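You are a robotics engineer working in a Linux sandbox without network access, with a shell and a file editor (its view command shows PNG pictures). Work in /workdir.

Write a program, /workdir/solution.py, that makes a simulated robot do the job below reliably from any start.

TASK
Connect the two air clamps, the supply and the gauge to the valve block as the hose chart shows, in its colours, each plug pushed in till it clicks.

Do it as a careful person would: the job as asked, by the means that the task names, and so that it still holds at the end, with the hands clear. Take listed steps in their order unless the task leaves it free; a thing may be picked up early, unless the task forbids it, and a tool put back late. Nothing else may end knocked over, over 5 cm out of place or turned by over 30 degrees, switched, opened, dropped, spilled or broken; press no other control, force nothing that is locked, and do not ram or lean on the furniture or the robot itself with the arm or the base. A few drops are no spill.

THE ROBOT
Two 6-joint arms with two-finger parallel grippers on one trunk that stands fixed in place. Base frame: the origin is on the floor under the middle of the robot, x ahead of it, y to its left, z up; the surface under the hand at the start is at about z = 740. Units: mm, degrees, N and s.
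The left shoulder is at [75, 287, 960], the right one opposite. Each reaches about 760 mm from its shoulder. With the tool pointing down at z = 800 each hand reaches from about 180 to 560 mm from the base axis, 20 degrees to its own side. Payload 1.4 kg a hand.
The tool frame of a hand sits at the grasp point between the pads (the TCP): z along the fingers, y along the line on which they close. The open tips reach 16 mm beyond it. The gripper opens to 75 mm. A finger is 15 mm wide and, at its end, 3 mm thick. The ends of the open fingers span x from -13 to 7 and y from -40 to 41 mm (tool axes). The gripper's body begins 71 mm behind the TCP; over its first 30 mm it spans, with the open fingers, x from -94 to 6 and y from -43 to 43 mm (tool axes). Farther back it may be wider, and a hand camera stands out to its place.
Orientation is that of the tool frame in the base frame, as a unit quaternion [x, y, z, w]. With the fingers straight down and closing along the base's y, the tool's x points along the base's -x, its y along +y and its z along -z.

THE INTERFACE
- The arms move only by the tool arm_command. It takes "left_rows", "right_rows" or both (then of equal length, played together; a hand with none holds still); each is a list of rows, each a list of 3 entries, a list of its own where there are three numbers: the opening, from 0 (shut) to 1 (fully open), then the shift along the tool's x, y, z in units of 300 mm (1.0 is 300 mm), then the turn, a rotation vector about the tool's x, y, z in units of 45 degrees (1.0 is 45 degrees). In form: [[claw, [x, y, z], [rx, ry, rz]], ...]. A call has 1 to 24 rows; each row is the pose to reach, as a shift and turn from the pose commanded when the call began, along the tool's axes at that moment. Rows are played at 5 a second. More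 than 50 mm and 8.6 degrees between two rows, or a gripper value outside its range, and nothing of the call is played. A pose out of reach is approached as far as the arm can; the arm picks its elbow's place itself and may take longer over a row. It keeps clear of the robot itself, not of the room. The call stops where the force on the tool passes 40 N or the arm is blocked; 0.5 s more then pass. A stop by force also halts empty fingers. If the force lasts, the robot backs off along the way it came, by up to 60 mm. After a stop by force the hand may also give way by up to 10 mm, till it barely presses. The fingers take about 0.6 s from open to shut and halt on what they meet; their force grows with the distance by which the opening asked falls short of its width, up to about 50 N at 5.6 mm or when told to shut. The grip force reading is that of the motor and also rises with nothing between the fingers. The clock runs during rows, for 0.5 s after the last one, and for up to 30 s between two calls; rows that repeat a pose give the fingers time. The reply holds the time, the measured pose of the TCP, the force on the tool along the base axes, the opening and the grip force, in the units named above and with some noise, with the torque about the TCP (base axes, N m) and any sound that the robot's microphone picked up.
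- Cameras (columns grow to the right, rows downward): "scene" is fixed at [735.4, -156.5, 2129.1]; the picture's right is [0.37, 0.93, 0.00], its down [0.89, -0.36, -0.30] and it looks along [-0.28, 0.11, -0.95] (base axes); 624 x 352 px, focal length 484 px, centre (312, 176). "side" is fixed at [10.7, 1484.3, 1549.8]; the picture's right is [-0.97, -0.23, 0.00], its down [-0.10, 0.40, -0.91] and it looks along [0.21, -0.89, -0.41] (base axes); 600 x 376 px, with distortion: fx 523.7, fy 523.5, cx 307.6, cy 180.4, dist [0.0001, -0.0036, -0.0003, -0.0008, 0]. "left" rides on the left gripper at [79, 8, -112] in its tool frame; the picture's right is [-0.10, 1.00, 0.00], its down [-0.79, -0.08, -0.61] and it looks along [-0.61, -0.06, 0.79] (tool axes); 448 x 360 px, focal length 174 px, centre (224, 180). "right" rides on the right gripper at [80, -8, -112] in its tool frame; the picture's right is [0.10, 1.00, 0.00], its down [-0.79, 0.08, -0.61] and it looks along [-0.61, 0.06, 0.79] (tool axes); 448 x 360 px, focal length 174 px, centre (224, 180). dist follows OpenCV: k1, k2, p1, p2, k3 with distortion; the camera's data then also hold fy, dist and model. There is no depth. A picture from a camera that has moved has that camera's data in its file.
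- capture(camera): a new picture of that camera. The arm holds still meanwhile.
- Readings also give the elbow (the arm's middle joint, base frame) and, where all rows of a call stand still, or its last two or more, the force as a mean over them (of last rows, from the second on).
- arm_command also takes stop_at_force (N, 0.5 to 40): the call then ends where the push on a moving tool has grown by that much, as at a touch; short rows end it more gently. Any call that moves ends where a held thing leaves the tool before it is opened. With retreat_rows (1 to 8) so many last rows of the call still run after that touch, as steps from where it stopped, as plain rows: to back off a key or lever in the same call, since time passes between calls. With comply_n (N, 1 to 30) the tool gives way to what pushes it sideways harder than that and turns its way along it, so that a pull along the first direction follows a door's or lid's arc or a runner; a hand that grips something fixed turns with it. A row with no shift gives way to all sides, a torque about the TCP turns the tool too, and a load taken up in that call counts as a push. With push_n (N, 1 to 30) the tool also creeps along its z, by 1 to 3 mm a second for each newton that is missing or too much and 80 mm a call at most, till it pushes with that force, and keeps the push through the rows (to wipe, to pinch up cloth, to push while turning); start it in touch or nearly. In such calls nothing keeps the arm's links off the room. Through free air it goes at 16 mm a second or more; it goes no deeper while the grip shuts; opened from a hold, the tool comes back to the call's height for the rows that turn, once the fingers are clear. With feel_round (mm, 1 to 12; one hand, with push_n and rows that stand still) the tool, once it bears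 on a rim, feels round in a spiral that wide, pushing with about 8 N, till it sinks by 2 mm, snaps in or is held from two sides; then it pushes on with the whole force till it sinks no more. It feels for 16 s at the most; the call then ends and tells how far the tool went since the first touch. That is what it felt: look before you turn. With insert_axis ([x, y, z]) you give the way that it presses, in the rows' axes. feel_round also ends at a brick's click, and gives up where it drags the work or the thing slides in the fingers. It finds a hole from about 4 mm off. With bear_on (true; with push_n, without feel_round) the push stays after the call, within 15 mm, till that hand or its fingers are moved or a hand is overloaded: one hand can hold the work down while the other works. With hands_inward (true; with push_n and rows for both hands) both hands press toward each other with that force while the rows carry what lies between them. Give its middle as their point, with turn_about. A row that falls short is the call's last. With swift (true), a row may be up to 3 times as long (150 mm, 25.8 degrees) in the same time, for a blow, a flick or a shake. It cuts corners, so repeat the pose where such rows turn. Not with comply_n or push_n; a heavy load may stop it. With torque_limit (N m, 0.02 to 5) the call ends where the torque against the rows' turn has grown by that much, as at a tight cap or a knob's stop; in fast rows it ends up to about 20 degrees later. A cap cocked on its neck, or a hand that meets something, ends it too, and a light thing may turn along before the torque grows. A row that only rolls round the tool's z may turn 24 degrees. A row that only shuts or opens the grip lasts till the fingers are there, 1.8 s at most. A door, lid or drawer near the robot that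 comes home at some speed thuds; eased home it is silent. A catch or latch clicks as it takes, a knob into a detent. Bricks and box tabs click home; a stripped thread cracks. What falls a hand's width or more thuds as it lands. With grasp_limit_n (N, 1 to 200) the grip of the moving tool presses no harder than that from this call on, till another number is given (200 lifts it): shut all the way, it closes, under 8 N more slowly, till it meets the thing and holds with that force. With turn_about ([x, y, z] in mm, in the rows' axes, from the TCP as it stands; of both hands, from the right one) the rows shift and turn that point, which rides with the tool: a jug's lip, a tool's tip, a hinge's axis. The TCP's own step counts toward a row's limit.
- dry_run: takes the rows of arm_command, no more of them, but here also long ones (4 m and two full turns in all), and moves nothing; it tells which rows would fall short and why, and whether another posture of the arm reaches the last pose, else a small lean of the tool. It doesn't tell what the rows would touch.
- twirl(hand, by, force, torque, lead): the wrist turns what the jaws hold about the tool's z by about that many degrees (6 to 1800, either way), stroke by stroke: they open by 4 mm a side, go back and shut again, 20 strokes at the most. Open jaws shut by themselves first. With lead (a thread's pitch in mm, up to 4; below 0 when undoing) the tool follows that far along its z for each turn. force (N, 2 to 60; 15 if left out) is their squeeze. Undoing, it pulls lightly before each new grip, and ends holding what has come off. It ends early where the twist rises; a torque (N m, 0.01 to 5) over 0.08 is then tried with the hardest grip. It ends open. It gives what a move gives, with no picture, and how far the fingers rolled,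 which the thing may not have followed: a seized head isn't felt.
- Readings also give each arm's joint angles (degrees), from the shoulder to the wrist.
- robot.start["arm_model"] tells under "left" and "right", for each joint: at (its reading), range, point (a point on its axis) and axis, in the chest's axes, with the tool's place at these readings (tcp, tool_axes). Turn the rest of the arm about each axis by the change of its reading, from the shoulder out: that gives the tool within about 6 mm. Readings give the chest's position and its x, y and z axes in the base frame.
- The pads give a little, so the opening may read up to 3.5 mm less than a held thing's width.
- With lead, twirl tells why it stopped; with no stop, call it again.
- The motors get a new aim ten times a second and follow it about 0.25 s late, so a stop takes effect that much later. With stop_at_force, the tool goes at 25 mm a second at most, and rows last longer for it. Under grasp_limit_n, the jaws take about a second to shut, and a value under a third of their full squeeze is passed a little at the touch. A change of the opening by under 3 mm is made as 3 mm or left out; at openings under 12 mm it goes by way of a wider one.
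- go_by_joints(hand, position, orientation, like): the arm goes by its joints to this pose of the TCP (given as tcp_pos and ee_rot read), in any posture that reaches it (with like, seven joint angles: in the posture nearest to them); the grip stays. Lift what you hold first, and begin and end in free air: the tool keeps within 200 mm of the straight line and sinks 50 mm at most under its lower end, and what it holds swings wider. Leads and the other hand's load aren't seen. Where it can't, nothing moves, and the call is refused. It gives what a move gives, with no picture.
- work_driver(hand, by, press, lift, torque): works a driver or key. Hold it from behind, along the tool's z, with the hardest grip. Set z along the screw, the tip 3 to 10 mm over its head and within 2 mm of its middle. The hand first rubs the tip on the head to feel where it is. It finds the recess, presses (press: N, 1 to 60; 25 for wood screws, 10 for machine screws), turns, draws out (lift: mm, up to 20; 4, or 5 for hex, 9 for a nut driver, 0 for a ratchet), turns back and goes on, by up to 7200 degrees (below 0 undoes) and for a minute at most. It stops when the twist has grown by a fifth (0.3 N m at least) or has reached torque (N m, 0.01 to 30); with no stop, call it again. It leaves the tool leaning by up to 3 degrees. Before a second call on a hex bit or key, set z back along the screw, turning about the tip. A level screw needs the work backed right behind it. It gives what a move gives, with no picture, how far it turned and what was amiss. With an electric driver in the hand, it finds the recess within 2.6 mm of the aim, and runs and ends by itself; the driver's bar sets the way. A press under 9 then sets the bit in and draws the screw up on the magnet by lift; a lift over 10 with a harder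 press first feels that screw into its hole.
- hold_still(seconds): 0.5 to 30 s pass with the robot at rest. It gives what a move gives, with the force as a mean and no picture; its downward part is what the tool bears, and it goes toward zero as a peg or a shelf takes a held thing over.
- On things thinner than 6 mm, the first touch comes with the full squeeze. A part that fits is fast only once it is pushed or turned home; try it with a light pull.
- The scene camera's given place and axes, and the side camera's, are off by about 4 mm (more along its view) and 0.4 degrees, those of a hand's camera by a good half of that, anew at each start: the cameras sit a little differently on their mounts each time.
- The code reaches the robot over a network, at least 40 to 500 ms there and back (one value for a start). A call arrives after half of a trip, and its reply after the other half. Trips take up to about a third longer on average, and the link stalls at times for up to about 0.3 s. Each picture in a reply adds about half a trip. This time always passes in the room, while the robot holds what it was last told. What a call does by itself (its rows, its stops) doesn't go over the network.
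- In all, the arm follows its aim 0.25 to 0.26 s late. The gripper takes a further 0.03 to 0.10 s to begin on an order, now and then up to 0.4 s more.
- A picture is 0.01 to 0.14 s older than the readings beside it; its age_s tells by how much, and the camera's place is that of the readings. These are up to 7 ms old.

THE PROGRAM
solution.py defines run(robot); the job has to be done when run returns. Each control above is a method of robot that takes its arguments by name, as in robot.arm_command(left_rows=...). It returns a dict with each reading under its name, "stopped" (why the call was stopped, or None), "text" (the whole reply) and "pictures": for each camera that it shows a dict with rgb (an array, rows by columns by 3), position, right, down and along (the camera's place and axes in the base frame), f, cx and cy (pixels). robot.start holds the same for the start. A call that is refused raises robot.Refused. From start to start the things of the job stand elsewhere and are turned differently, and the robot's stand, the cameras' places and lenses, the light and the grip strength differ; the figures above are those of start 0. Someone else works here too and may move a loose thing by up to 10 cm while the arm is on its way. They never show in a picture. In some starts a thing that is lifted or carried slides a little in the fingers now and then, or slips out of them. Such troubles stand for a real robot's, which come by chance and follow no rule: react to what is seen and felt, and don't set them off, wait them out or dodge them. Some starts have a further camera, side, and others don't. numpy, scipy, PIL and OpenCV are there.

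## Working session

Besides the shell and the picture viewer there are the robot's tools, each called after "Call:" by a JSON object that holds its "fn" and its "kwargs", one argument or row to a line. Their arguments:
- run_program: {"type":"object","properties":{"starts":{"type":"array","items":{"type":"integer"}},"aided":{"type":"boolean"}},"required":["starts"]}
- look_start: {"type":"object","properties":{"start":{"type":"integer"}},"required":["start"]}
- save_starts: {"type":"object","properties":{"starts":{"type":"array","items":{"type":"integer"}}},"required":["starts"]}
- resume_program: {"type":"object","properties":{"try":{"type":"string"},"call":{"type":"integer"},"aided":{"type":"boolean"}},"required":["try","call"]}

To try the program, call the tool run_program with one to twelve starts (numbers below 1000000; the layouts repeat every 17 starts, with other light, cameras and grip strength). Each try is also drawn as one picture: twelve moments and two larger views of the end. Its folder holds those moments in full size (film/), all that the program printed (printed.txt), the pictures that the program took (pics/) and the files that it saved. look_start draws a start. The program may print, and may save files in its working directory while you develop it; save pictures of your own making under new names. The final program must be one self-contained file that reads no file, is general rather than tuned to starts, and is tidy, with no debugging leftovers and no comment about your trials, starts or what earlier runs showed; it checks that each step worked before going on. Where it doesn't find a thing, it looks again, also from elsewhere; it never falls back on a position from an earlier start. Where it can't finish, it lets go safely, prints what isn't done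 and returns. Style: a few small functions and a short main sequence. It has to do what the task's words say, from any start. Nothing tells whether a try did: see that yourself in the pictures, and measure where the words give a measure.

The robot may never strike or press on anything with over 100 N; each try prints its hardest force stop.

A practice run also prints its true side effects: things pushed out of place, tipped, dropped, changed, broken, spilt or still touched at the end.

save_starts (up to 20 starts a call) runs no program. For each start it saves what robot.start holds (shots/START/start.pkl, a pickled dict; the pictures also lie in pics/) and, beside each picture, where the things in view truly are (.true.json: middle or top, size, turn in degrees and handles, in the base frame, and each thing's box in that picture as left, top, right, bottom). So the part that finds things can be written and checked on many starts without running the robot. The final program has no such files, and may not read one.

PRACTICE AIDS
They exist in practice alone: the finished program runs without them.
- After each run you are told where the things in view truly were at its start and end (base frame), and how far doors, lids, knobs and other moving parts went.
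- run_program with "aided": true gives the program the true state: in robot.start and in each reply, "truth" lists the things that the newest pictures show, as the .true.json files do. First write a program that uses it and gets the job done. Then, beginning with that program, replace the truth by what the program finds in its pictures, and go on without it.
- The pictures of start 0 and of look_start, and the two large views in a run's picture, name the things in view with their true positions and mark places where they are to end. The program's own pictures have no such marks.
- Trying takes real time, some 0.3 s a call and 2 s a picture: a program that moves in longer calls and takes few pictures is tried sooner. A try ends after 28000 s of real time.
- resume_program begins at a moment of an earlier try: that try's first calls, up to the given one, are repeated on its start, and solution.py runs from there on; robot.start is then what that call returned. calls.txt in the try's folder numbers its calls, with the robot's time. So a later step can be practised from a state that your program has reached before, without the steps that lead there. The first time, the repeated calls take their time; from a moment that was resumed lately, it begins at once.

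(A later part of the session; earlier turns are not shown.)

View /workdir/v0.png

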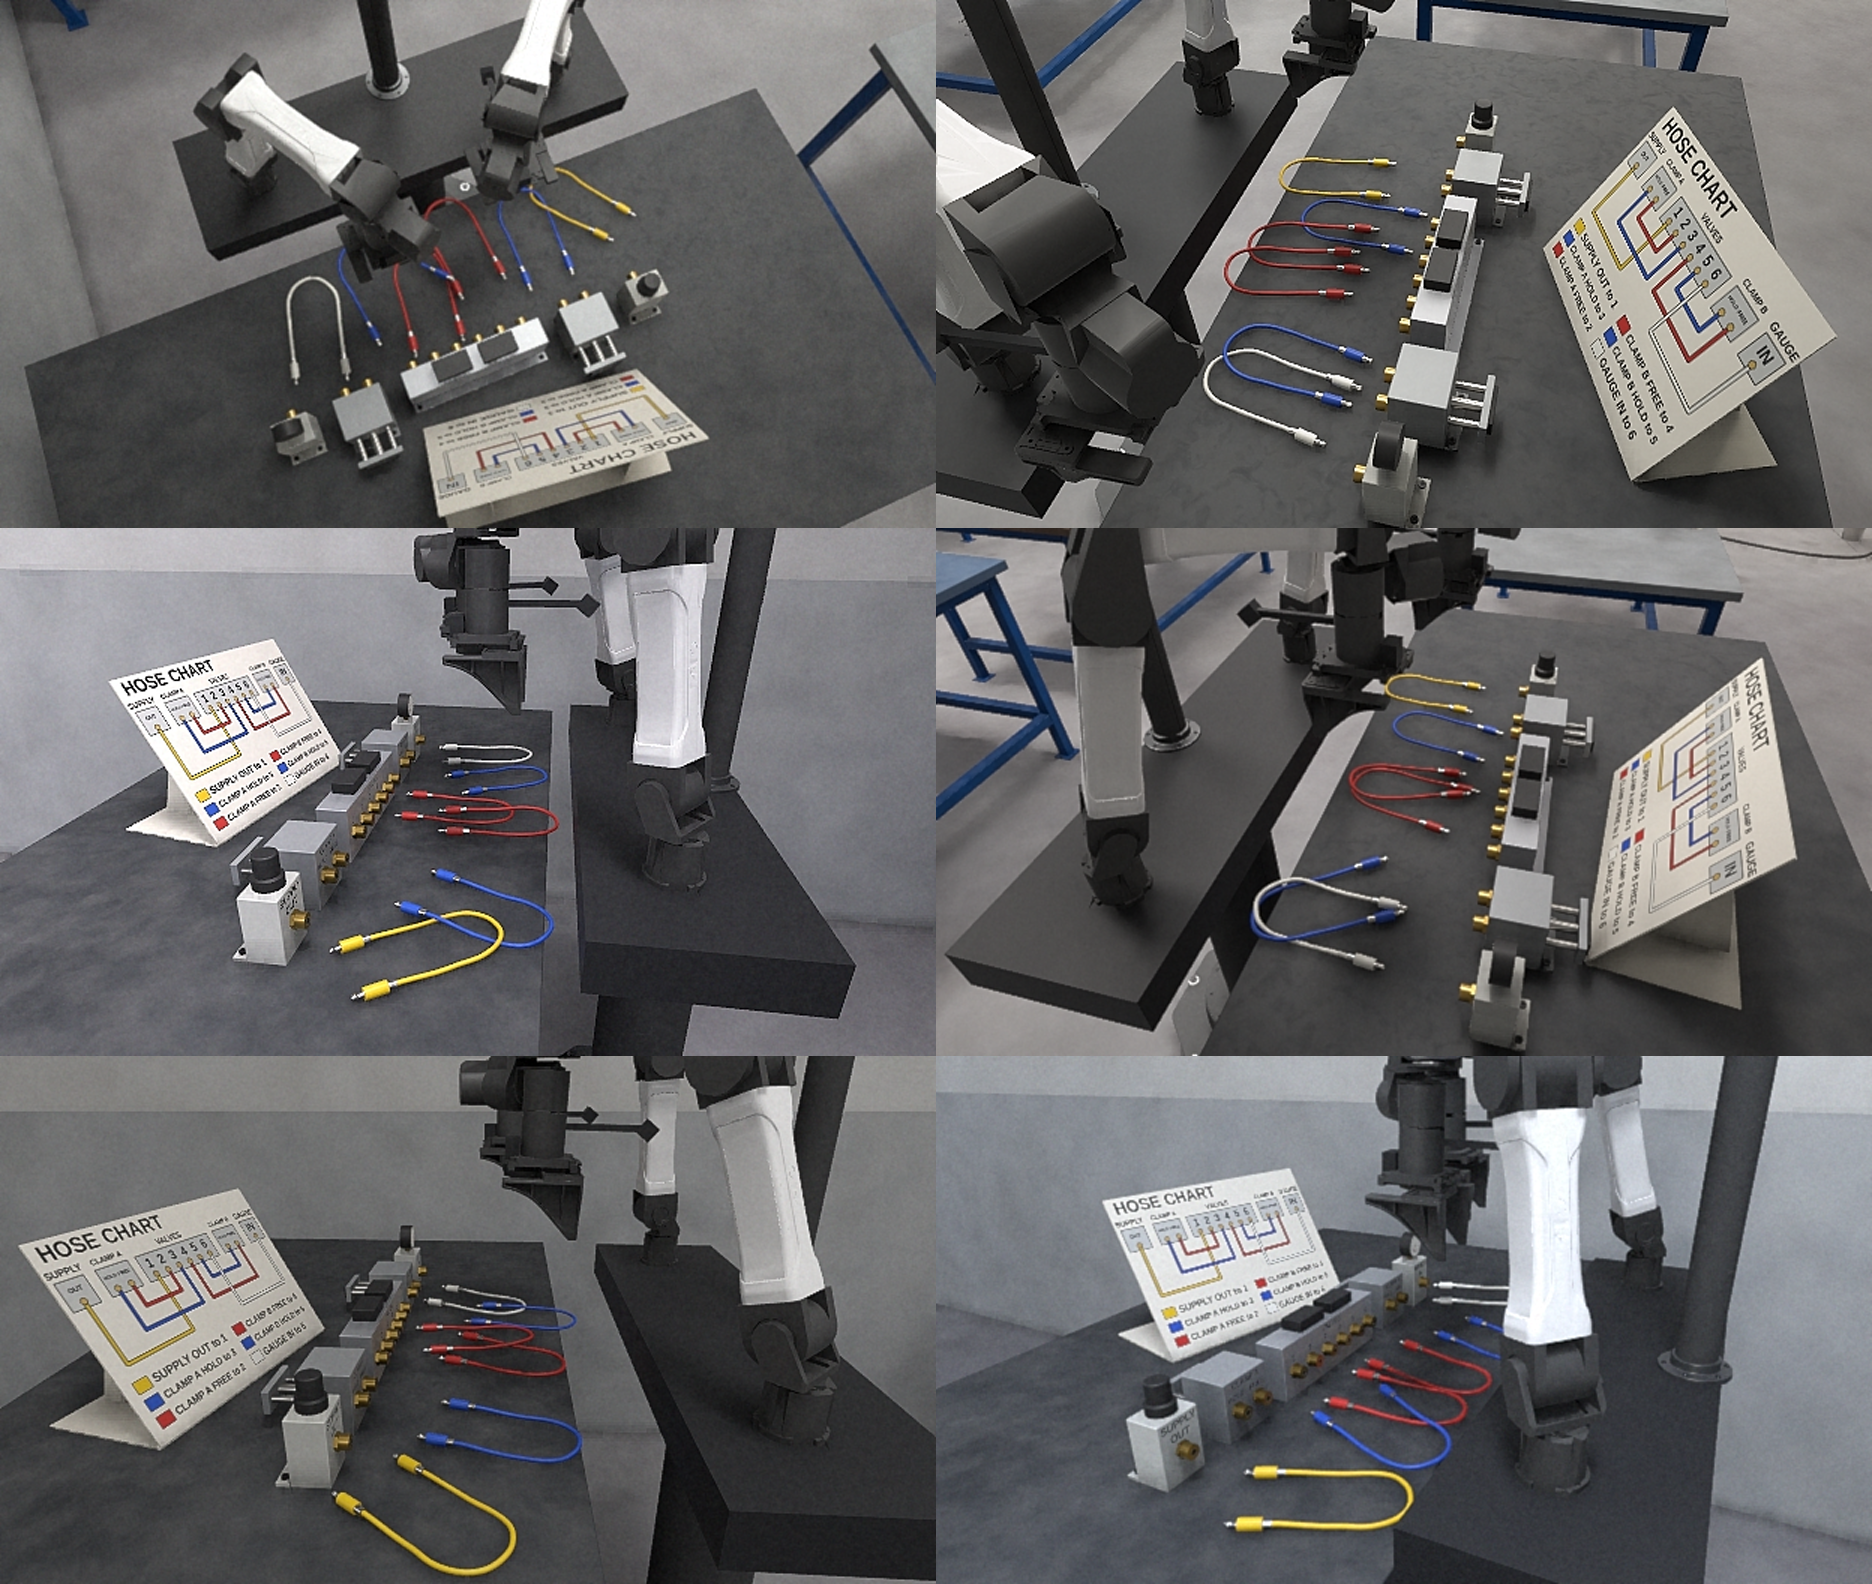

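View /workdir/v1.png

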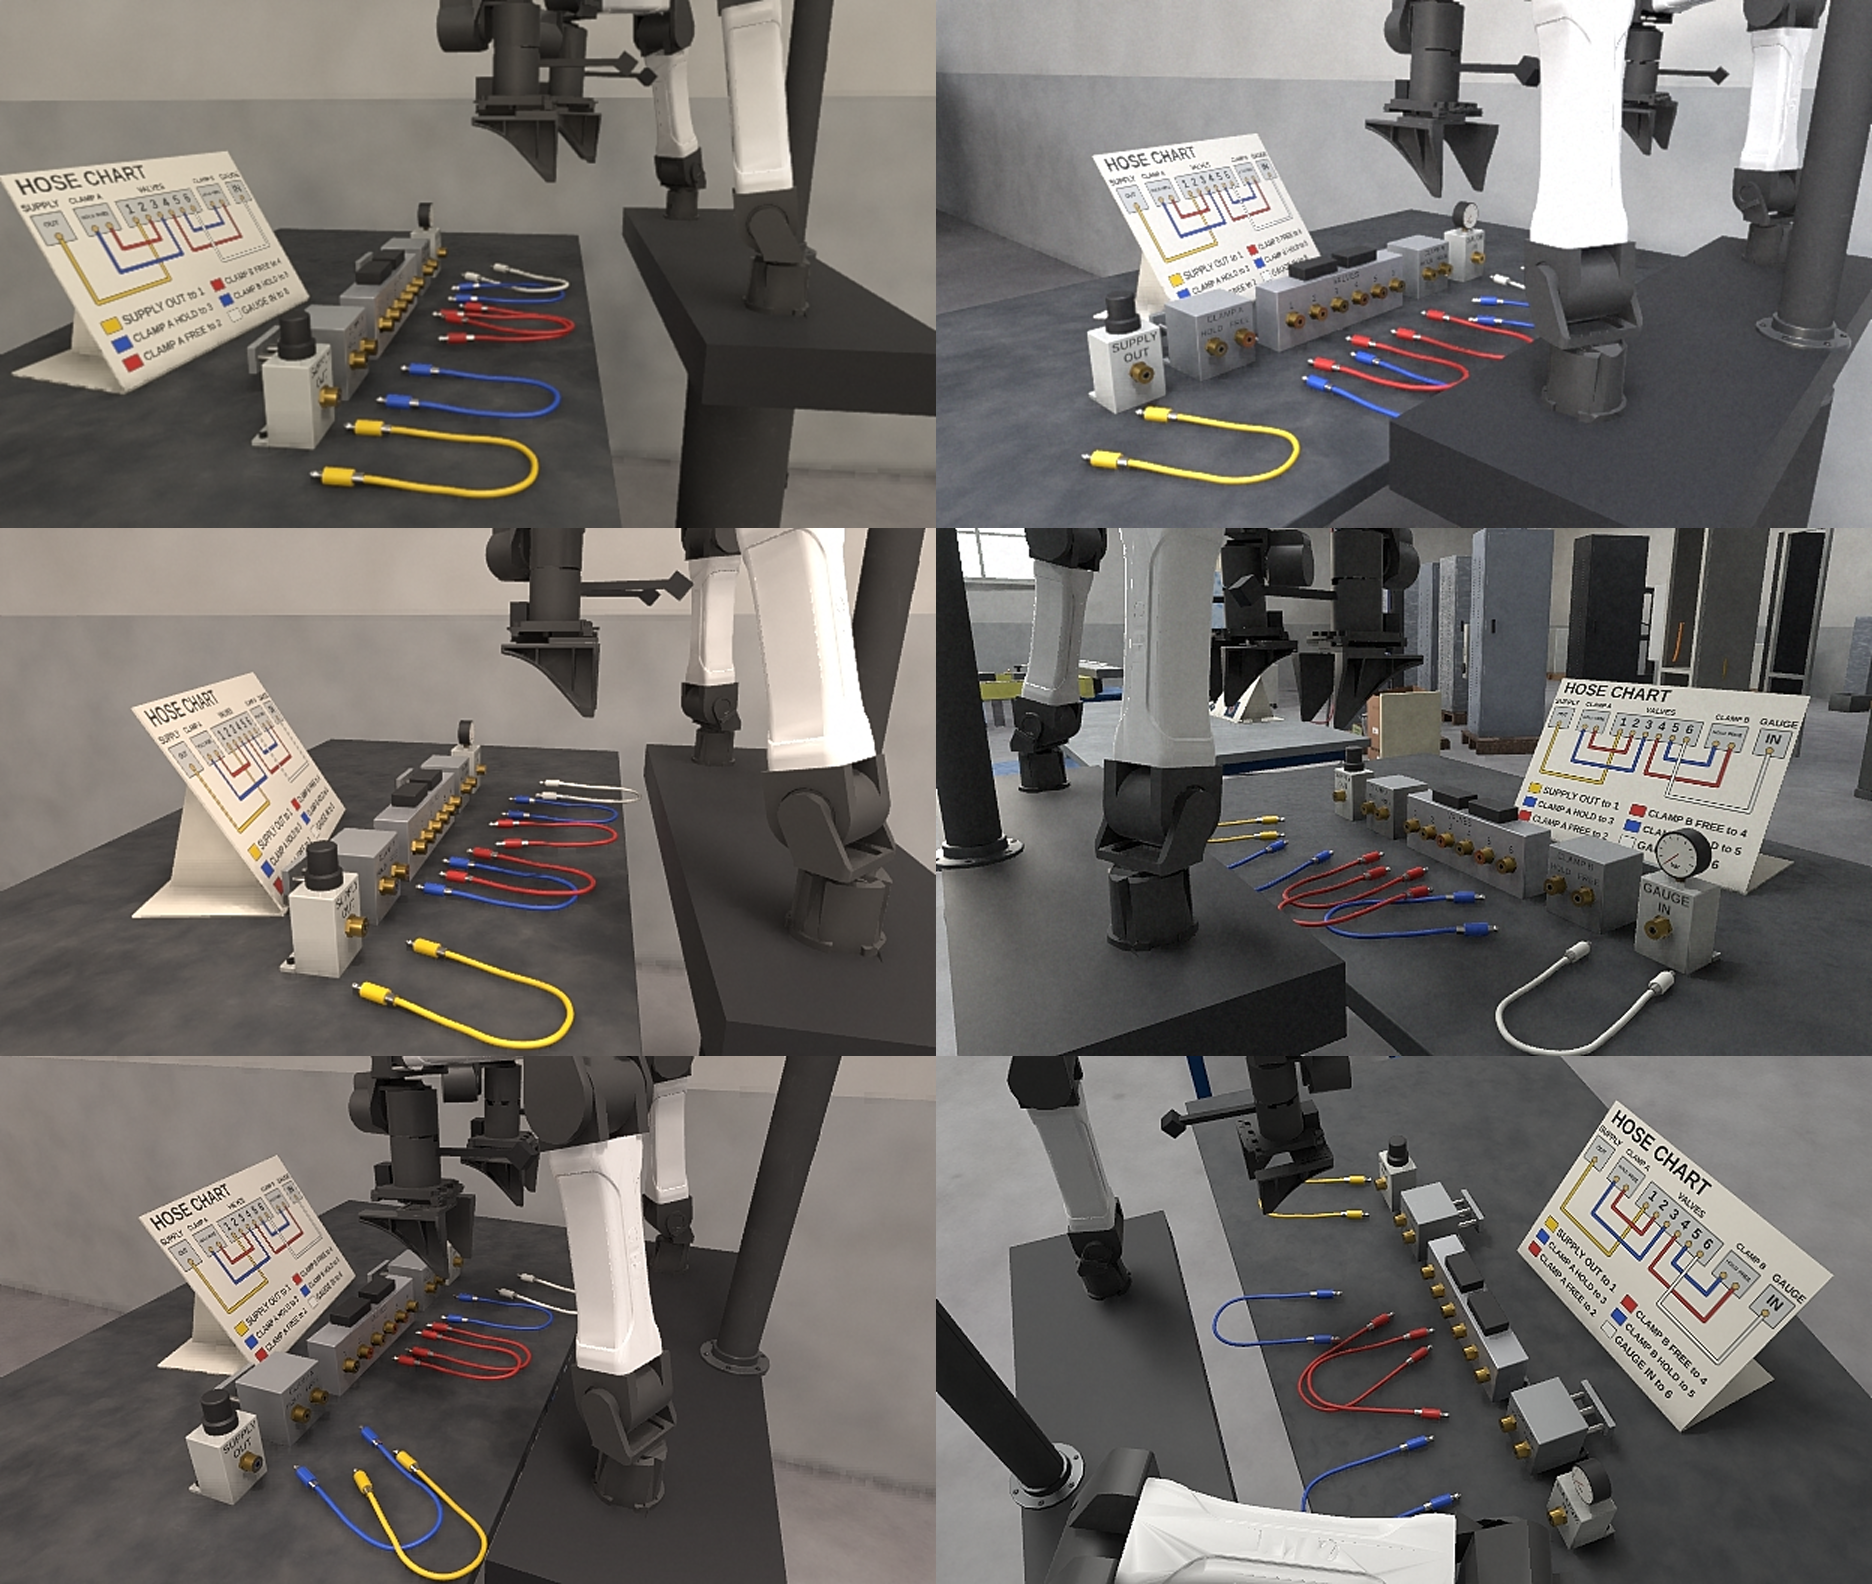

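View /workdir/v2.png

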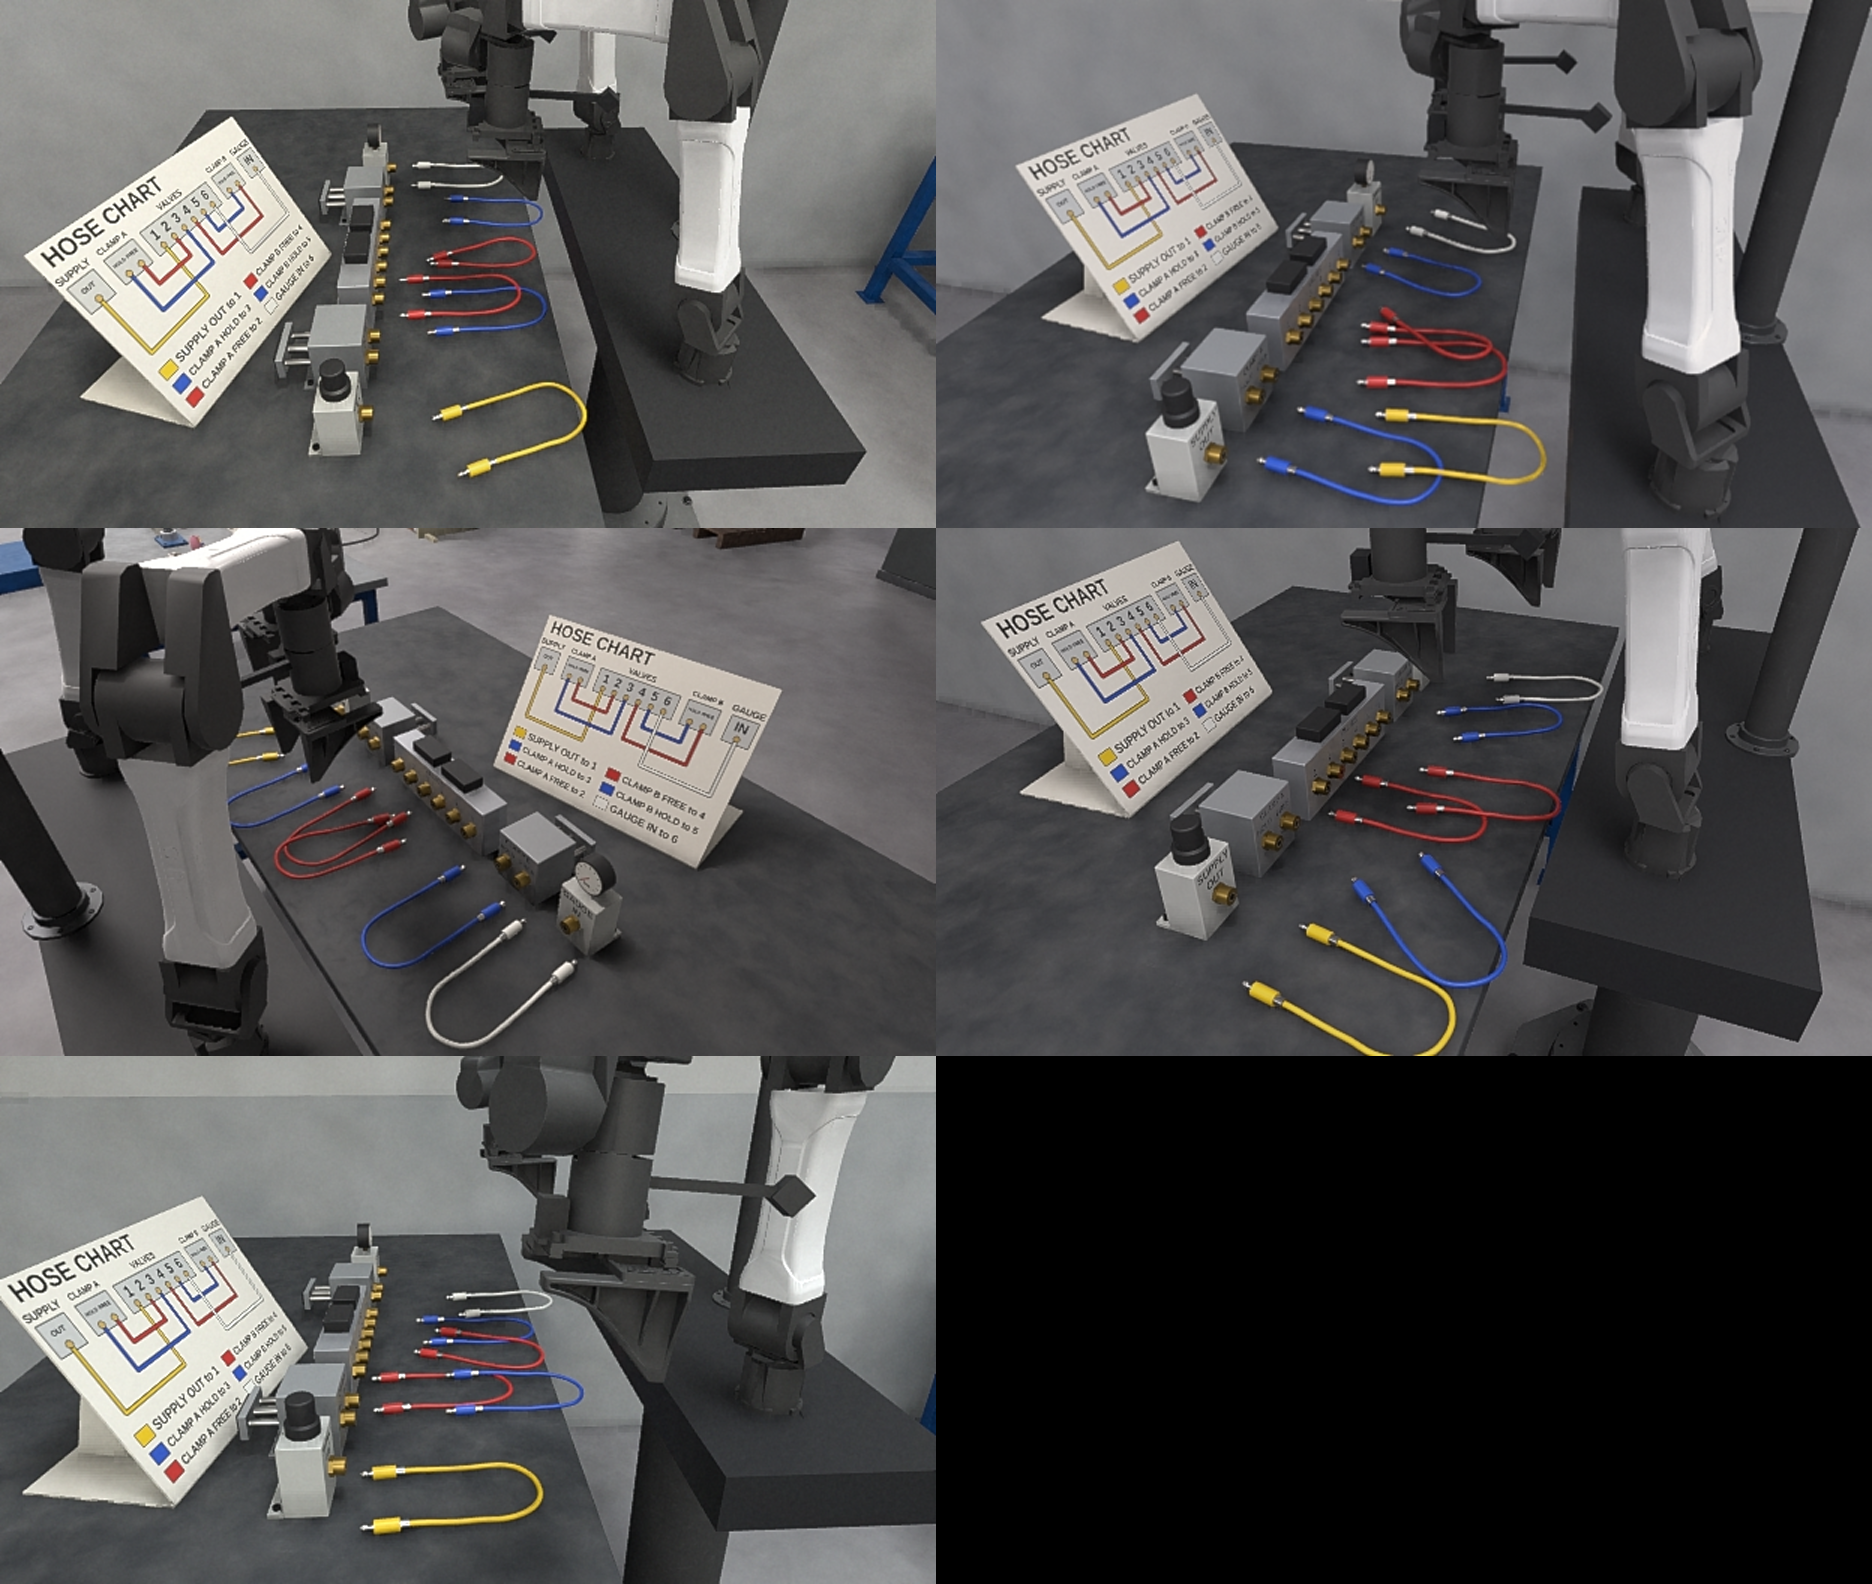

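```bash
cd /workdir; python3 - <<E
import cv2,numpy as np,json,glob,pickle
names=set()
for f in glob.glob('shots/*/pics/*.true.json'):
    for t in json.load(open(f))['things']: names.add(t['name'])
print(names)
for i in range(17):
    s=pickle.load(open(f'shots/{i}/start.pkl','rb'))
    P={}
    for f in glob.glob(f'shots/{i}/pics/*.true.json'):
        for t in json.load(open(f))['things']:
            if 'plug' in t['name']: P[tuple(t['centre'])]=(t['name'][0],t['yaw']+90)
    print(i,s['left_tcp_pos'],s['right_tcp_pos'],s['chest position'],[round(p['f']) for p in s['pictures'].values()])
    print('   ',' '.join(f"{v[0]}({k[0]:.0f},{k[1]:.0f},{k[2]:.0f};{v[1]:.0f})" for k,v in sorted(P.items(),key=lambda a:-a[0][1])))
a=cv2.resize(cv2.imread('shots/7/pics/000_scene.png')[120:330,80:400],None,fx=4,fy=4,interpolation=cv2.INTER_CUBIC)
cv2.imwrite('v.png',a)
a=np.hstack([cv2.resize(cv2.imread(f'shots/9/pics/000_{h}.png'),None,fx=1.7,fy=1.7,interpolation=cv2.INTER_CUBIC) for h in ('left','right')])
cv2.imwrite('v1.png',a)
E
```

```text
{'yellow hose plug', 'white clamp hose', 'yellow clamp hose', 'blue hose plug', 'blue clamp hose', 'red hose plug', 'red clamp hose'}
0 [254.8, 101.0, 1010.9] [305.4, -131.3, 1011.0] [0.0, -0.0, 960.1] [484, 174, 174, 524]
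    y(349,355,747;33) y(382,288,748;41) b(411,202,747;-4) b(410,111,747;-2) r(369,70,747;4) r(376,-23,747;4) b(339,-40,755;40) r(452,-49,747;-7) r(447,-144,747;-7) b(399,-206,747;7)
1 [278.4, 187.6, 1010.6] [289.5, -425.4, 1006.8] [0.1, -0.1, 959.9] [472, 174, 174, 329]
    y(354,349,747;7) y(365,254,747;7) b(442,223,747;-3) r(369,163,748;9) b(437,127,747;-3) r(352,102,747;11) r(379,66,747;6) r(368,9,747;9) b(429,-99,747;-12) b(421,-179,747;-5)
2 [250.7, 103.1, 1012.3] [301.6, -144.1, 1011.2] [-0.1, -0.1, 960.0] [395, 174, 174, 524]
    y(386,410,747;35) y(439,336,747;38) b(381,251,748;-22) b(349,160,747;-22) r(360,15,747;7) r(449,-30,747;1) r(376,-66,748;10) r(451,-126,747;1) b(348,-159,747;30) b(397,-242,747;30)
3 [320.7, 233.8, 1010.7] [261.5, -71.7, 1011.0] [0.1, -0.1, 960.0] [401, 174, 174, 456]
    y(388,452,747;-7) y(376,357,747;-7) b(445,298,747;-14) b(422,205,747;-14) r(396,152,747;1) r(427,114,747;-8) r(412,95,747;16) r(393,7,747;-13) b(315,-92,747;35) b(362,-183,748;30)
4 [270.5, 38.9, 1012.3] [306.0, -248.1, 1010.3] [0.0, -0.1, 960.0] [400, 174, 174, 524]
    y(526,309,747;-36) y(469,232,747;-36) b(442,176,747;-13) b(419,82,747;-13) r(441,-66,747;-16) r(473,-107,747;12) r(419,-169,747;-21) r(501,-205,747;9) b(409,-240,747;-4) b(391,-330,748;-4)
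5 [261.2, 80.9, 1011.1] [307.6, -131.5, 1011.2] [-0.0, -0.1, 960.1] [425, 174, 174, 524]
    y(372,385,747;27) y(416,300,747;27) b(422,161,747;-20) r(424,113,747;3) b(376,48,748;-32) r(435,13,747;3) r(436,-26,747;-10) r(415,-120,747;-11) b(376,-183,747;-16) b(349,-275,747;-16)
6 [322.8, 228.1, 1010.5] [266.7, -47.9, 1011.2] [0.0, -0.2, 959.9] [436, 174, 174, 524]
    y(510,534,747;-1) y(508,438,747;-1) b(491,372,747;-4) b(484,276,747;-4) r(456,153,747;12) r(471,63,747;-23) r(485,43,747;4) r(449,-1,747;-10) b(474,-47,747;7) b(480,-120,748;15)
7 [285.7, 175.4, 1010.7] [293.1, -415.5, 1007.9] [0.0, 0.1, 959.8] [450, 174, 174, 404]
    y(459,535,747;29) y(506,452,747;29) b(428,275,747;5) r(464,231,747;13) b(436,179,747;5) r(483,139,747;12) r(453,75,747;10) r(470,-20,747;10) b(397,-54,747;32) b(447,-135,747;32)
8 [262.1, 70.1, 1012.4] [282.5, -174.2, 1010.4] [0.0, -0.2, 960.0] [406, 174, 174, 524]
    y(456,303,747;-16) y(429,210,747;-16) b(460,65,747;-7) r(441,18,747;-11) b(448,-31,747;-7) r(421,-75,747;-12) r(382,-125,747;16) r(409,-217,747;17) b(397,-271,747;1) b(398,-367,747;1)
9 [261.9, 70.8, 1011.9] [286.1, -169.0, 1010.9] [-0.1, -0.1, 959.8] [442, 174, 174, 430]
    y(422,286,747;-25) y(381,199,747;-25) b(367,141,747;23) b(404,53,747;23) r(465,7,747;9) r(437,-53,747;8) r(481,-88,747;9) r(442,-150,749;7) b(485,-197,747;-32) b(434,-279,747;-32)
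10 [300.7, 139.7, 1012.1] [300.1, -155.1, 1013.7] [-0.2, 0.1, 960.2] [386, 174, 174, 422]
    b(446,309,747;-26) y(375,291,748;-41) y(340,236,747;-28) b(410,209,747;-31) r(449,12,747;1) r(439,-22,747;2) r(449,-84,747;0) r(443,-117,747;1) b(430,-159,747;8) b(444,-254,747;8)
11 [307.0, 251.7, 1010.8] [285.3, -422.4, 1007.4] [-0.1, 0.0, 960.1] [484, 174, 174, 524]
    y(521,513,747;-21) y(487,423,747;-21) b(380,256,747;-19) r(448,170,747;16) b(349,165,747;-19) r(496,122,747;-3) r(482,83,747;20) r(460,-24,747;-27) b(423,-62,747;0) b(422,-158,747;0)
12 [261.4, 71.3, 1012.1] [286.3, -169.6, 1010.6] [-0.1, 0.0, 960.1] [398, 174, 174, 524]
    y(351,360,747;20) y(384,269,747;20) b(390,102,747;6) r(435,60,747;3) b(399,7,747;6) r(440,-36,747;3) r(385,-81,747;-3) r(394,-103,747;26) b(357,-227,747;-6) b(353,-316,747;-3)
13 [264.0, 69.5, 1011.3] [298.7, -156.4, 1013.7] [-0.1, 0.2, 960.1] [447, 174, 174, 461]
    b(490,261,747;-8) y(357,236,748;9) b(477,166,747;-8) y(376,144,747;10) r(419,85,747;14) r(442,-8,747;14) r(453,-42,749;193) r(446,-83,748;139) b(511,-222,747;-21) b(488,-293,747;-11)
14 [304.3, 138.2, 1010.9] [258.3, -81.0, 1011.0] [0.1, -0.0, 960.0] [408, 174, 174, 441]
    y(372,415,747;-24) y(333,327,747;-24) b(380,253,747;0) b(380,157,747;0) r(423,116,747;6) r(417,37,747;-17) r(440,19,747;7) r(395,-32,747;-7) b(441,-142,747;2) b(444,-238,747;2)
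15 [321.3, 229.1, 1011.5] [266.6, -44.9, 1012.2] [-0.1, -0.0, 960.0] [463, 174, 174, 524]
    y(404,523,747;-8) y(390,428,747;-8) b(374,345,747;-38) b(314,270,747;-38) r(458,216,747;2) r(362,157,748;12) r(461,120,747;2) r(381,58,747;9) b(366,-62,747;35) b(422,-140,747;36)
16 [271.5, 448.9, 1008.5] [252.3, -99.1, 1011.7] [-0.2, -0.1, 960.0] [430, 174, 174, 428]
    y(489,354,747;6) y(498,258,747;6) b(394,117,747;6) r(497,108,747;8) r(508,13,747;7) b(393,9,748;0) r(446,-70,747;-20) b(430,-115,747;3) r(410,-156,748;-21) b(444,-215,747;2)
```

View /workdir/v.png

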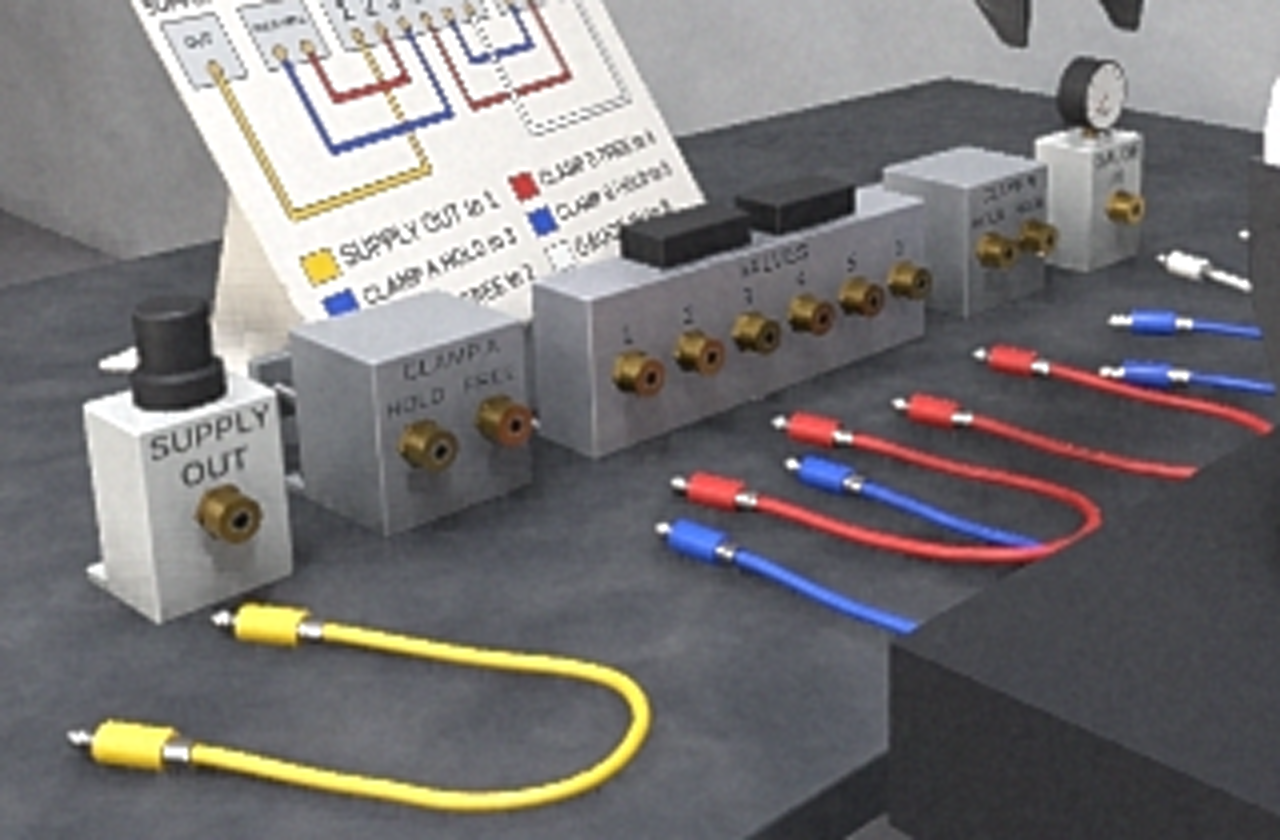

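View /workdir/v1.png

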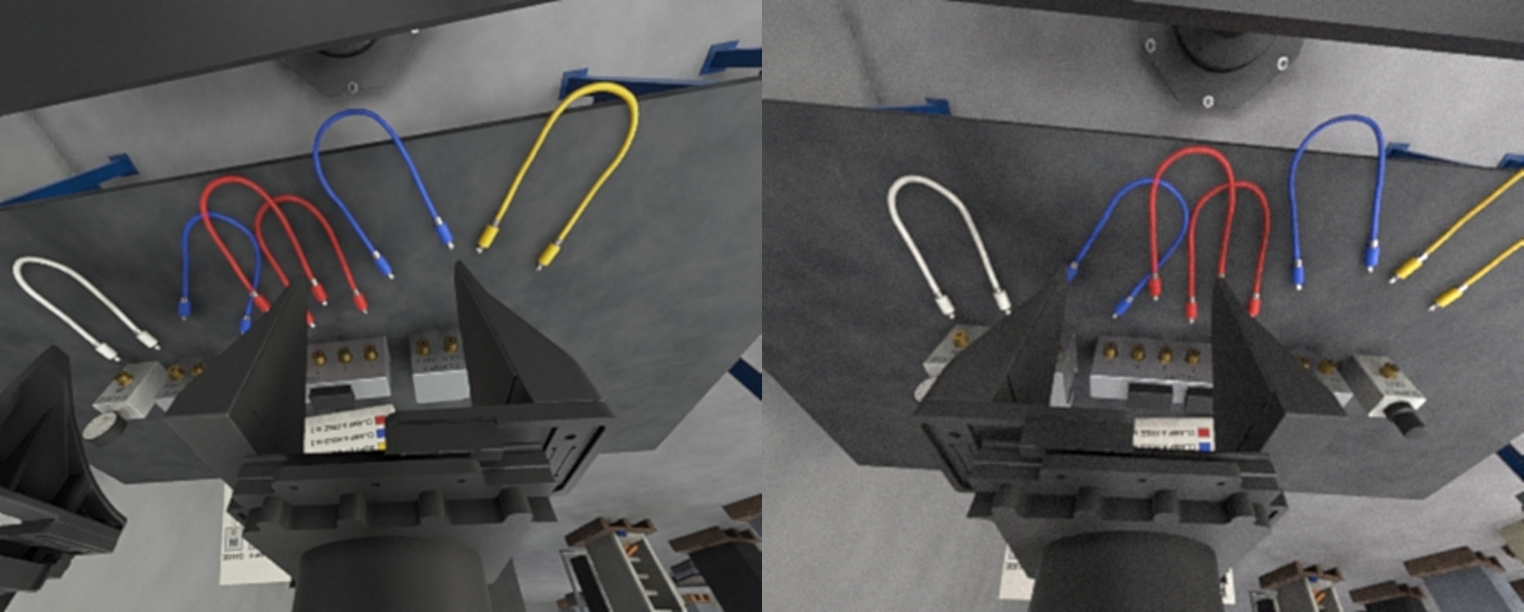

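```bash
cd /workdir; python3 - <<E
import pickle,numpy as np
s=pickle.load(open('shots/0/start.pkl','rb'));p=s['pictures']['scene']
for u,v in [(1088,412),(958,465),(903,488),(790,535),(733,558),(675,580),(617,603),(559,628),(500,651),(380,700),(320,724),(177,781)]:
    u=u/4+150;v=v/4+80
    d=p['along']+p['right']*(u-p['cx'])/p['f']+p['down']*(v-p['cy'])/p['f']
    print((p['position']+d*(780-p['position'][2])/d[2]).round(1))
E
cat > solution.py <<'E'
import numpy as np, pickle, time, os, sys
from scipy.spatial.transform import Rotation as Rot
def Rtool(yaw,tilt):
    R0=np.array([[-1,0,0],[0,1,0],[0,0,-1.]])
    return Rot.from_euler('z',yaw,degrees=True).as_matrix()@Rot.from_euler('y',-tilt,degrees=True).as_matrix()@R0
class Arm:
    def __init__(s,robot,h):
        s.r=robot;s.h=h;s.last=robot.start;s.g=1.0
        s.cp=s.pos();s.cR=s.rot()
    def pos(s): return np.array(s.last[s.h+'_tcp_pos'])
    def rot(s): return Rot.from_quat(s.last[s.h+'_ee_rot']).as_matrix()
    def go(s,p,R,g=None,step=35,**kw):
        if g is not None: s.g=g
        d=s.cR.T@(np.array(p)-s.cp); w=Rot.from_matrix(s.cR.T@R).as_rotvec(degrees=True)
        n=int(max(1,np.ceil(np.linalg.norm(d)/step),np.ceil(np.linalg.norm(w)/7)))
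        rows=[[s.g,list(d*k/n/300),list(w*k/n/45)] for k in range(1,n+1)]
        t=time.time()
        s.last=s.r.arm_command(**{s.h+'_rows':rows+[rows[-1]]*2},**kw)
        s.cp=np.array(p,float);s.cR=R
        print('go',np.round(p),'err',(s.pos()-s.cp).round(1),Rot.from_matrix(s.rot()@R.T).as_rotvec(degrees=True).round(1),s.last['stopped'],list(s.last['pictures']),round(time.time()-t,1),s.last['clock'],s.last[s.h+'_joint angles'],s.last[s.h+'_wrist_force'])
LOG=[]
def run(robot):
    print(os.getcwd(),sys.path,dir(robot))
    a=Arm(robot,'left')
    def cap(c='left'):
        t=time.time();r=robot.capture(camera=c);LOG.append(r);print('cap',round(time.time()-t,1),r['clock'])
    a.go([350,150,900],Rtool(0,0));print(a.last['text']);cap();print(LOG[-1]['text'])
    a.go([400,100,880],Rtool(0,30));cap()
    a.go([440,60,810],Rtool(0,30));cap()
    a.go([440,60,810],Rtool(0,30),g=0.2);cap()
    a.go([440,160,810],Rtool(0,30),g=1);cap()
    a.go([440,260,810],Rtool(0,30),g=1);cap()
    a.go([440,260,810],Rtool(0,45),g=1);cap()
    a.go([440,60,800],Rtool(0,45),g=1);cap();cap('side');cap('scene')
    a.go([440,-60,800],Rtool(0,45),g=1);cap()
    pickle.dump(LOG,open('log.pkl','wb'))
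E
```

```text
[483.3 289.6 780. ]
[484.4 185.2 780. ]
[485.2 141.4 780. ]
[486.8  52.5 780. ]
[487.    8.3 780. ]
[486.4 -35.9 780. ]
[486.4 -80.1 780. ]
[ 487.8 -124.5  780. ]
[ 487.5 -168.7  780. ]
[ 488.5 -258.1  780. ]
[ 488.6 -302.2  780. ]
[ 488.9 -406.   780. ]
```

Call:
{"fn": "run_program", "kwargs": {
  "starts": [0],
  "aided": true
}}

```text
start 0: the program crashed; ended at 2 s after 2 calls; force stops 0; side effects: none; picture: runs/002_start0/film.png
truly, at the start (base frame, mm): yellow clamp hose middle [273.0, 256.0, 746.0]; yellow hose plug middle [349.0, 355.0, 747.0], turned -57.0 degrees; yellow hose plug middle [382.0, 288.0, 748.0], turned -49.0 degrees; blue clamp hose middle [298.0, 161.0, 746.0]; blue hose plug middle [411.0, 202.0, 747.0], turned -94.0 degrees; blue hose plug middle [410.0, 111.0, 747.0], turned -92.0 degrees; red clamp hose middle [260.0, 15.0, 744.0]; red hose plug middle [369.0, 70.0, 747.0], turned -86.0 degrees; red hose plug middle [376.0, -23.0, 747.0], turned -86.0 degrees; red clamp hose middle [337.0, -84.0, 744.0]; red hose plug middle [452.0, -49.0, 747.0], turned -97.0 degrees; red hose plug middle [447.0, -144.0, 747.0], turned -97.0 degrees; blue clamp hose middle [269.0, -164.0, 746.0]; blue hose plug middle [339.0, -40.0, 755.0], turned -50.0 degrees; blue hose plug middle [399.0, -206.0, 747.0], turned -83.0 degrees; white clamp hose middle [314.0, -301.0, 744.0]
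truly, at the end (base frame, mm): yellow clamp hose middle [273.0, 256.0, 746.0]; yellow hose plug middle [349.0, 355.0, 747.0], turned -57.0 degrees; yellow hose plug middle [382.0, 288.0, 748.0], turned -49.0 degrees; blue clamp hose middle [298.0, 161.0, 746.0]; blue hose plug middle [411.0, 202.0, 747.0], turned -94.0 degrees; blue hose plug middle [410.0, 111.0, 747.0], turned -92.0 degrees; red clamp hose middle [260.0, 15.0, 744.0]; red hose plug middle [369.0, 70.0, 747.0], turned -86.0 degrees; red hose plug middle [376.0, -23.0, 747.0], turned -86.0 degrees; red clamp hose middle [337.0, -84.0, 744.0]; red hose plug middle [452.0, -49.0, 747.0], turned -97.0 degrees; red hose plug middle [447.0, -144.0, 747.0], turned -97.0 degrees; blue clamp hose middle [269.0, -164.0, 746.0]; blue hose plug middle [339.0, -40.0, 755.0], turned -50.0 degrees; blue hose plug middle [399.0, -206.0, 747.0], turned -83.0 degrees; white clamp hose middle [314.0, -301.0, 744.0]
go [350 150 900] err [ 0.3 -2.5  7.1] [-0.1 -0.9  0.2] None [] 1.6 2.0 [24.6, 21.8, 0.0, 95.0, 62.3, 90.3, 24.8] [-1.0, -0.7, 2.9]
clock: 2.0
left_tcp_pos: [350.3, 147.5, 907.1]
left_ee_rot: [-0.002, 1.0, -0.001, 0.008]
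left_wrist_force: [-1.0, -0.7, 2.9]
left_mean force: [0.76, -0.77, 1.5]
left_ft_torque: [0.05, 0.06, -0.01]
left_finger_gap: 75.1
left_finger_force: 0.1
left_joint angles: [24.6, 21.8, 0.0, 95.0, 62.3, 90.3, 24.8]
left_elbow: [167.1, 251.1, 1204.9]
right_tcp_pos: [305.5, -131.3, 1011.1]
right_ee_rot: [-0.005, 1.0, 0.005, -0.002]
right_wrist_force: [-1.3, -0.1, -0.1]
right_mean force: [-0.23, 0.21, 0.35]
right_ft_torque: [-0.01, -0.01, 0.0]
right_finger_gap: 75.1
right_finger_force: 0.1
right_joint angles: [30.0, 14.3, 0.0, 81.4, 84.2, 89.4, 29.4]
right_elbow: [134.0, -257.1, 1216.2]
left joints allow a turn about the tool's z of: [150.0, -90.0]
chest position: [0.0, -0.0, 960.1]
chest axes: [[1.0, 0.0, 0.0], [0.0, 1.0, 0.0], [0.0, 0.0, 1.0]]
Traceback (most recent call last):
  File "solution.py", line 27, in run
    a.go([350,150,900],Rtool(0,0));print(a.last['text']);cap();print(LOG[-1]['text'])
                                                         ~~~^^
  File "solution.py", line 26, in cap
    t=time.time();r=robot.capture(camera=c);LOG.append(r);print('cap',round(time.time()-t,1),r['clock'])
                                                                                             ~^^^^^^^^^
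KeyError: 'clock'
```

```bash
cd /workdir; sed -i "s/r=robot.capture(camera=c);LOG.append(r);print('cap',round(time.time()-t,1),r\['clock'\])/r=robot.capture(camera=c);r['state']=a.last;LOG.append(r);print('cap',round(time.time()-t,1),list(r))/; s/print(os.getcwd(),sys.path,dir(robot))/pass/; s/print(a.last\['text'\]);//" solution.py; cat runs/002_start0/calls.txt; ls runs/002_start0 runs/002_start0/*/
```

```text
1 2.0 s arm_command
2 2.1 s capture
runs/002_start0:
calls.txt
film
film.png
pics
printed.txt
solution.py

runs/002_start0/film/:
00_0s.png
01_0s.png
02_0s.png
03_0s.png
04_0s.png
05_0s.png
06_2s.png
07_2s.png
08_2s.png
09_2s.png
10_2s.png
11_2s.png

runs/002_start0/pics/:
000_left.json
000_left.png
000_right.json
000_right.png
000_scene.json
000_scene.png
000_side.json
000_side.png
002_left.json
002_left.png
```

Call:
{"fn": "run_program", "kwargs": {
  "starts": [0]
}}

```text
start 0: the program ran to its end; ended at 18 s after 20 calls; force stops 0; side effects: none; picture: runs/003_start0/film.png
truly, at the start (base frame, mm): yellow clamp hose middle [273.0, 256.0, 746.0]; yellow hose plug middle [349.0, 355.0, 747.0], turned -57.0 degrees; yellow hose plug middle [382.0, 288.0, 748.0], turned -49.0 degrees; blue clamp hose middle [298.0, 161.0, 746.0]; blue hose plug middle [411.0, 202.0, 747.0], turned -94.0 degrees; blue hose plug middle [410.0, 111.0, 747.0], turned -92.0 degrees; red clamp hose middle [260.0, 15.0, 744.0]; red hose plug middle [369.0, 70.0, 747.0], turned -86.0 degrees; red hose plug middle [376.0, -23.0, 747.0], turned -86.0 degrees; red clamp hose middle [337.0, -84.0, 744.0]; red hose plug middle [452.0, -49.0, 747.0], turned -97.0 degrees; red hose plug middle [447.0, -144.0, 747.0], turned -97.0 degrees; blue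 clamp hose middle [269.0, -164.0, 746.0]; blue hose plug middle [339.0, -40.0, 755.0], turned -50.0 degrees; blue hose plug middle [399.0, -206.0, 747.0], turned -83.0 degrees; white clamp hose middle [314.0, -301.0, 744.0]
truly, at the end (base frame, mm): yellow clamp hose middle [273.0, 256.0, 746.0]; yellow hose plug middle [349.0, 355.0, 747.0], turned -57.0 degrees; yellow hose plug middle [382.0, 288.0, 748.0], turned -49.0 degrees; blue clamp hose middle [298.0, 161.0, 746.0]; blue hose plug middle [411.0, 202.0, 747.0], turned -94.0 degrees; blue hose plug middle [410.0, 111.0, 747.0], turned -92.0 degrees; red clamp hose middle [260.0, 15.0, 744.0]; red hose plug middle [369.0, 70.0, 747.0], turned -86.0 degrees; red hose plug middle [376.0, -23.0, 747.0], turned -86.0 degrees; red clamp hose middle [337.0, -84.0, 744.0]; red hose plug middle [452.0, -49.0, 747.0], turned -97.0 degrees; red hose plug middle [447.0, -144.0, 747.0], turned -97.0 degrees; blue clamp hose middle [269.0, -164.0, 746.0]; blue hose plug middle [339.0, -40.0, 755.0], turned -50.0 degrees; blue hose plug middle [399.0, -206.0, 747.0], turned -83.0 degrees; white clamp hose middle [314.0, -301.0, 744.0]
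go [350 150 900] err [-1.5 -1.6  5.3] [ 0.1 -0.3  0.5] None [] 1.6 2.0 [24.6, 21.9, 0.0, 95.3, 62.4, 90.3, 25.0] [-3.1, 0.3, 2.0]
cap 0.9 ['stopped', 'text', 'taken', 'pictures', 'state']
taken
go [400 100 880] err [-0.9  0.7 -5.8] [ 0.5  1.9 -0.4] None [] 1.5 4.2 [33.8, 17.6, 0.0, 110.1, 28.4, 105.3, 30.0] [4.0, -2.1, -0.6]
cap 1.2 ['stopped', 'text', 'taken', 'pictures', 'state']
go [440  60 810] err [-6.9  6.8 -0.4] [ 0.2  1.4 -0.3] None [] 1.2 6.0 [35.1, 33.1, 0.0, 103.6, 19.3, 106.0, 31.3] [-3.8, 4.5, 0.9]
cap 1.2 ['stopped', 'text', 'taken', 'pictures', 'state']
go [440  60 810] err [-3.9  3.9  1.9] [ 0.   0.6 -0.1] None [] 1.1 7.7 [35.4, 33.2, 0.0, 103.1, 19.0, 106.5, 31.7] [-2.4, 2.8, 1.4]
cap 0.7 ['stopped', 'text', 'taken', 'pictures', 'state']
go [440 160 810] err [-3.8  0.8 -6.6] [1.  1.1 0.6] None [] 1.3 9.5 [23.1, 26.1, 0.0, 117.2, 10.2, 102.0, 20.7] [3.7, -2.7, -0.8]
cap 0.8 ['stopped', 'text', 'taken', 'pictures', 'state']
go [440 260 810] err [-2.7 -0.8 -5.8] [0.6 1.3 0.8] None [] 1.6 11.3 [7.3, 21.5, 0.0, 124.5, 5.6, 94.4, 6.8] [3.8, -1.2, -1.3]
cap 1.0 ['stopped', 'text', 'taken', 'pictures', 'state']
go [440 260 810] err [-3.1 -0.8 -6.5] [-0.7  1.9  0.1] None [] 1.2 13.1 [7.6, 17.2, 0.0, 140.1, -20.2, 94.8, 6.1] [4.1, -0.7, -1.7]
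cap 1.0 ['stopped', 'text', 'taken', 'pictures', 'state']
go [440  60 800] err [-1.2  2.   5.5] [-0.8 -0.3 -0.8] None [] 1.8 15.4 [38.8, 29.5, 0.0, 119.4, -7.7, 115.5, 29.3] [-3.1, 3.0, 1.4]
cap 0.8 ['stopped', 'text', 'taken', 'pictures', 'state']
cap 1.1 ['stopped', 'text', 'taken', 'pictures', 'state']
cap 0.7 ['stopped', 'text', 'taken', 'pictures', 'state']
go [440 -60 800] err [-0.4  2.   5.9] [-1.  -0.  -0.7] None [] 1.7 17.8 [50.4, 44.3, 0.0, 91.1, 11.1, 122.1, 40.2] [-3.7, 5.4, -0.3]
cap 0.8 ['stopped', 'text', 'taken', 'pictures', 'state']
```

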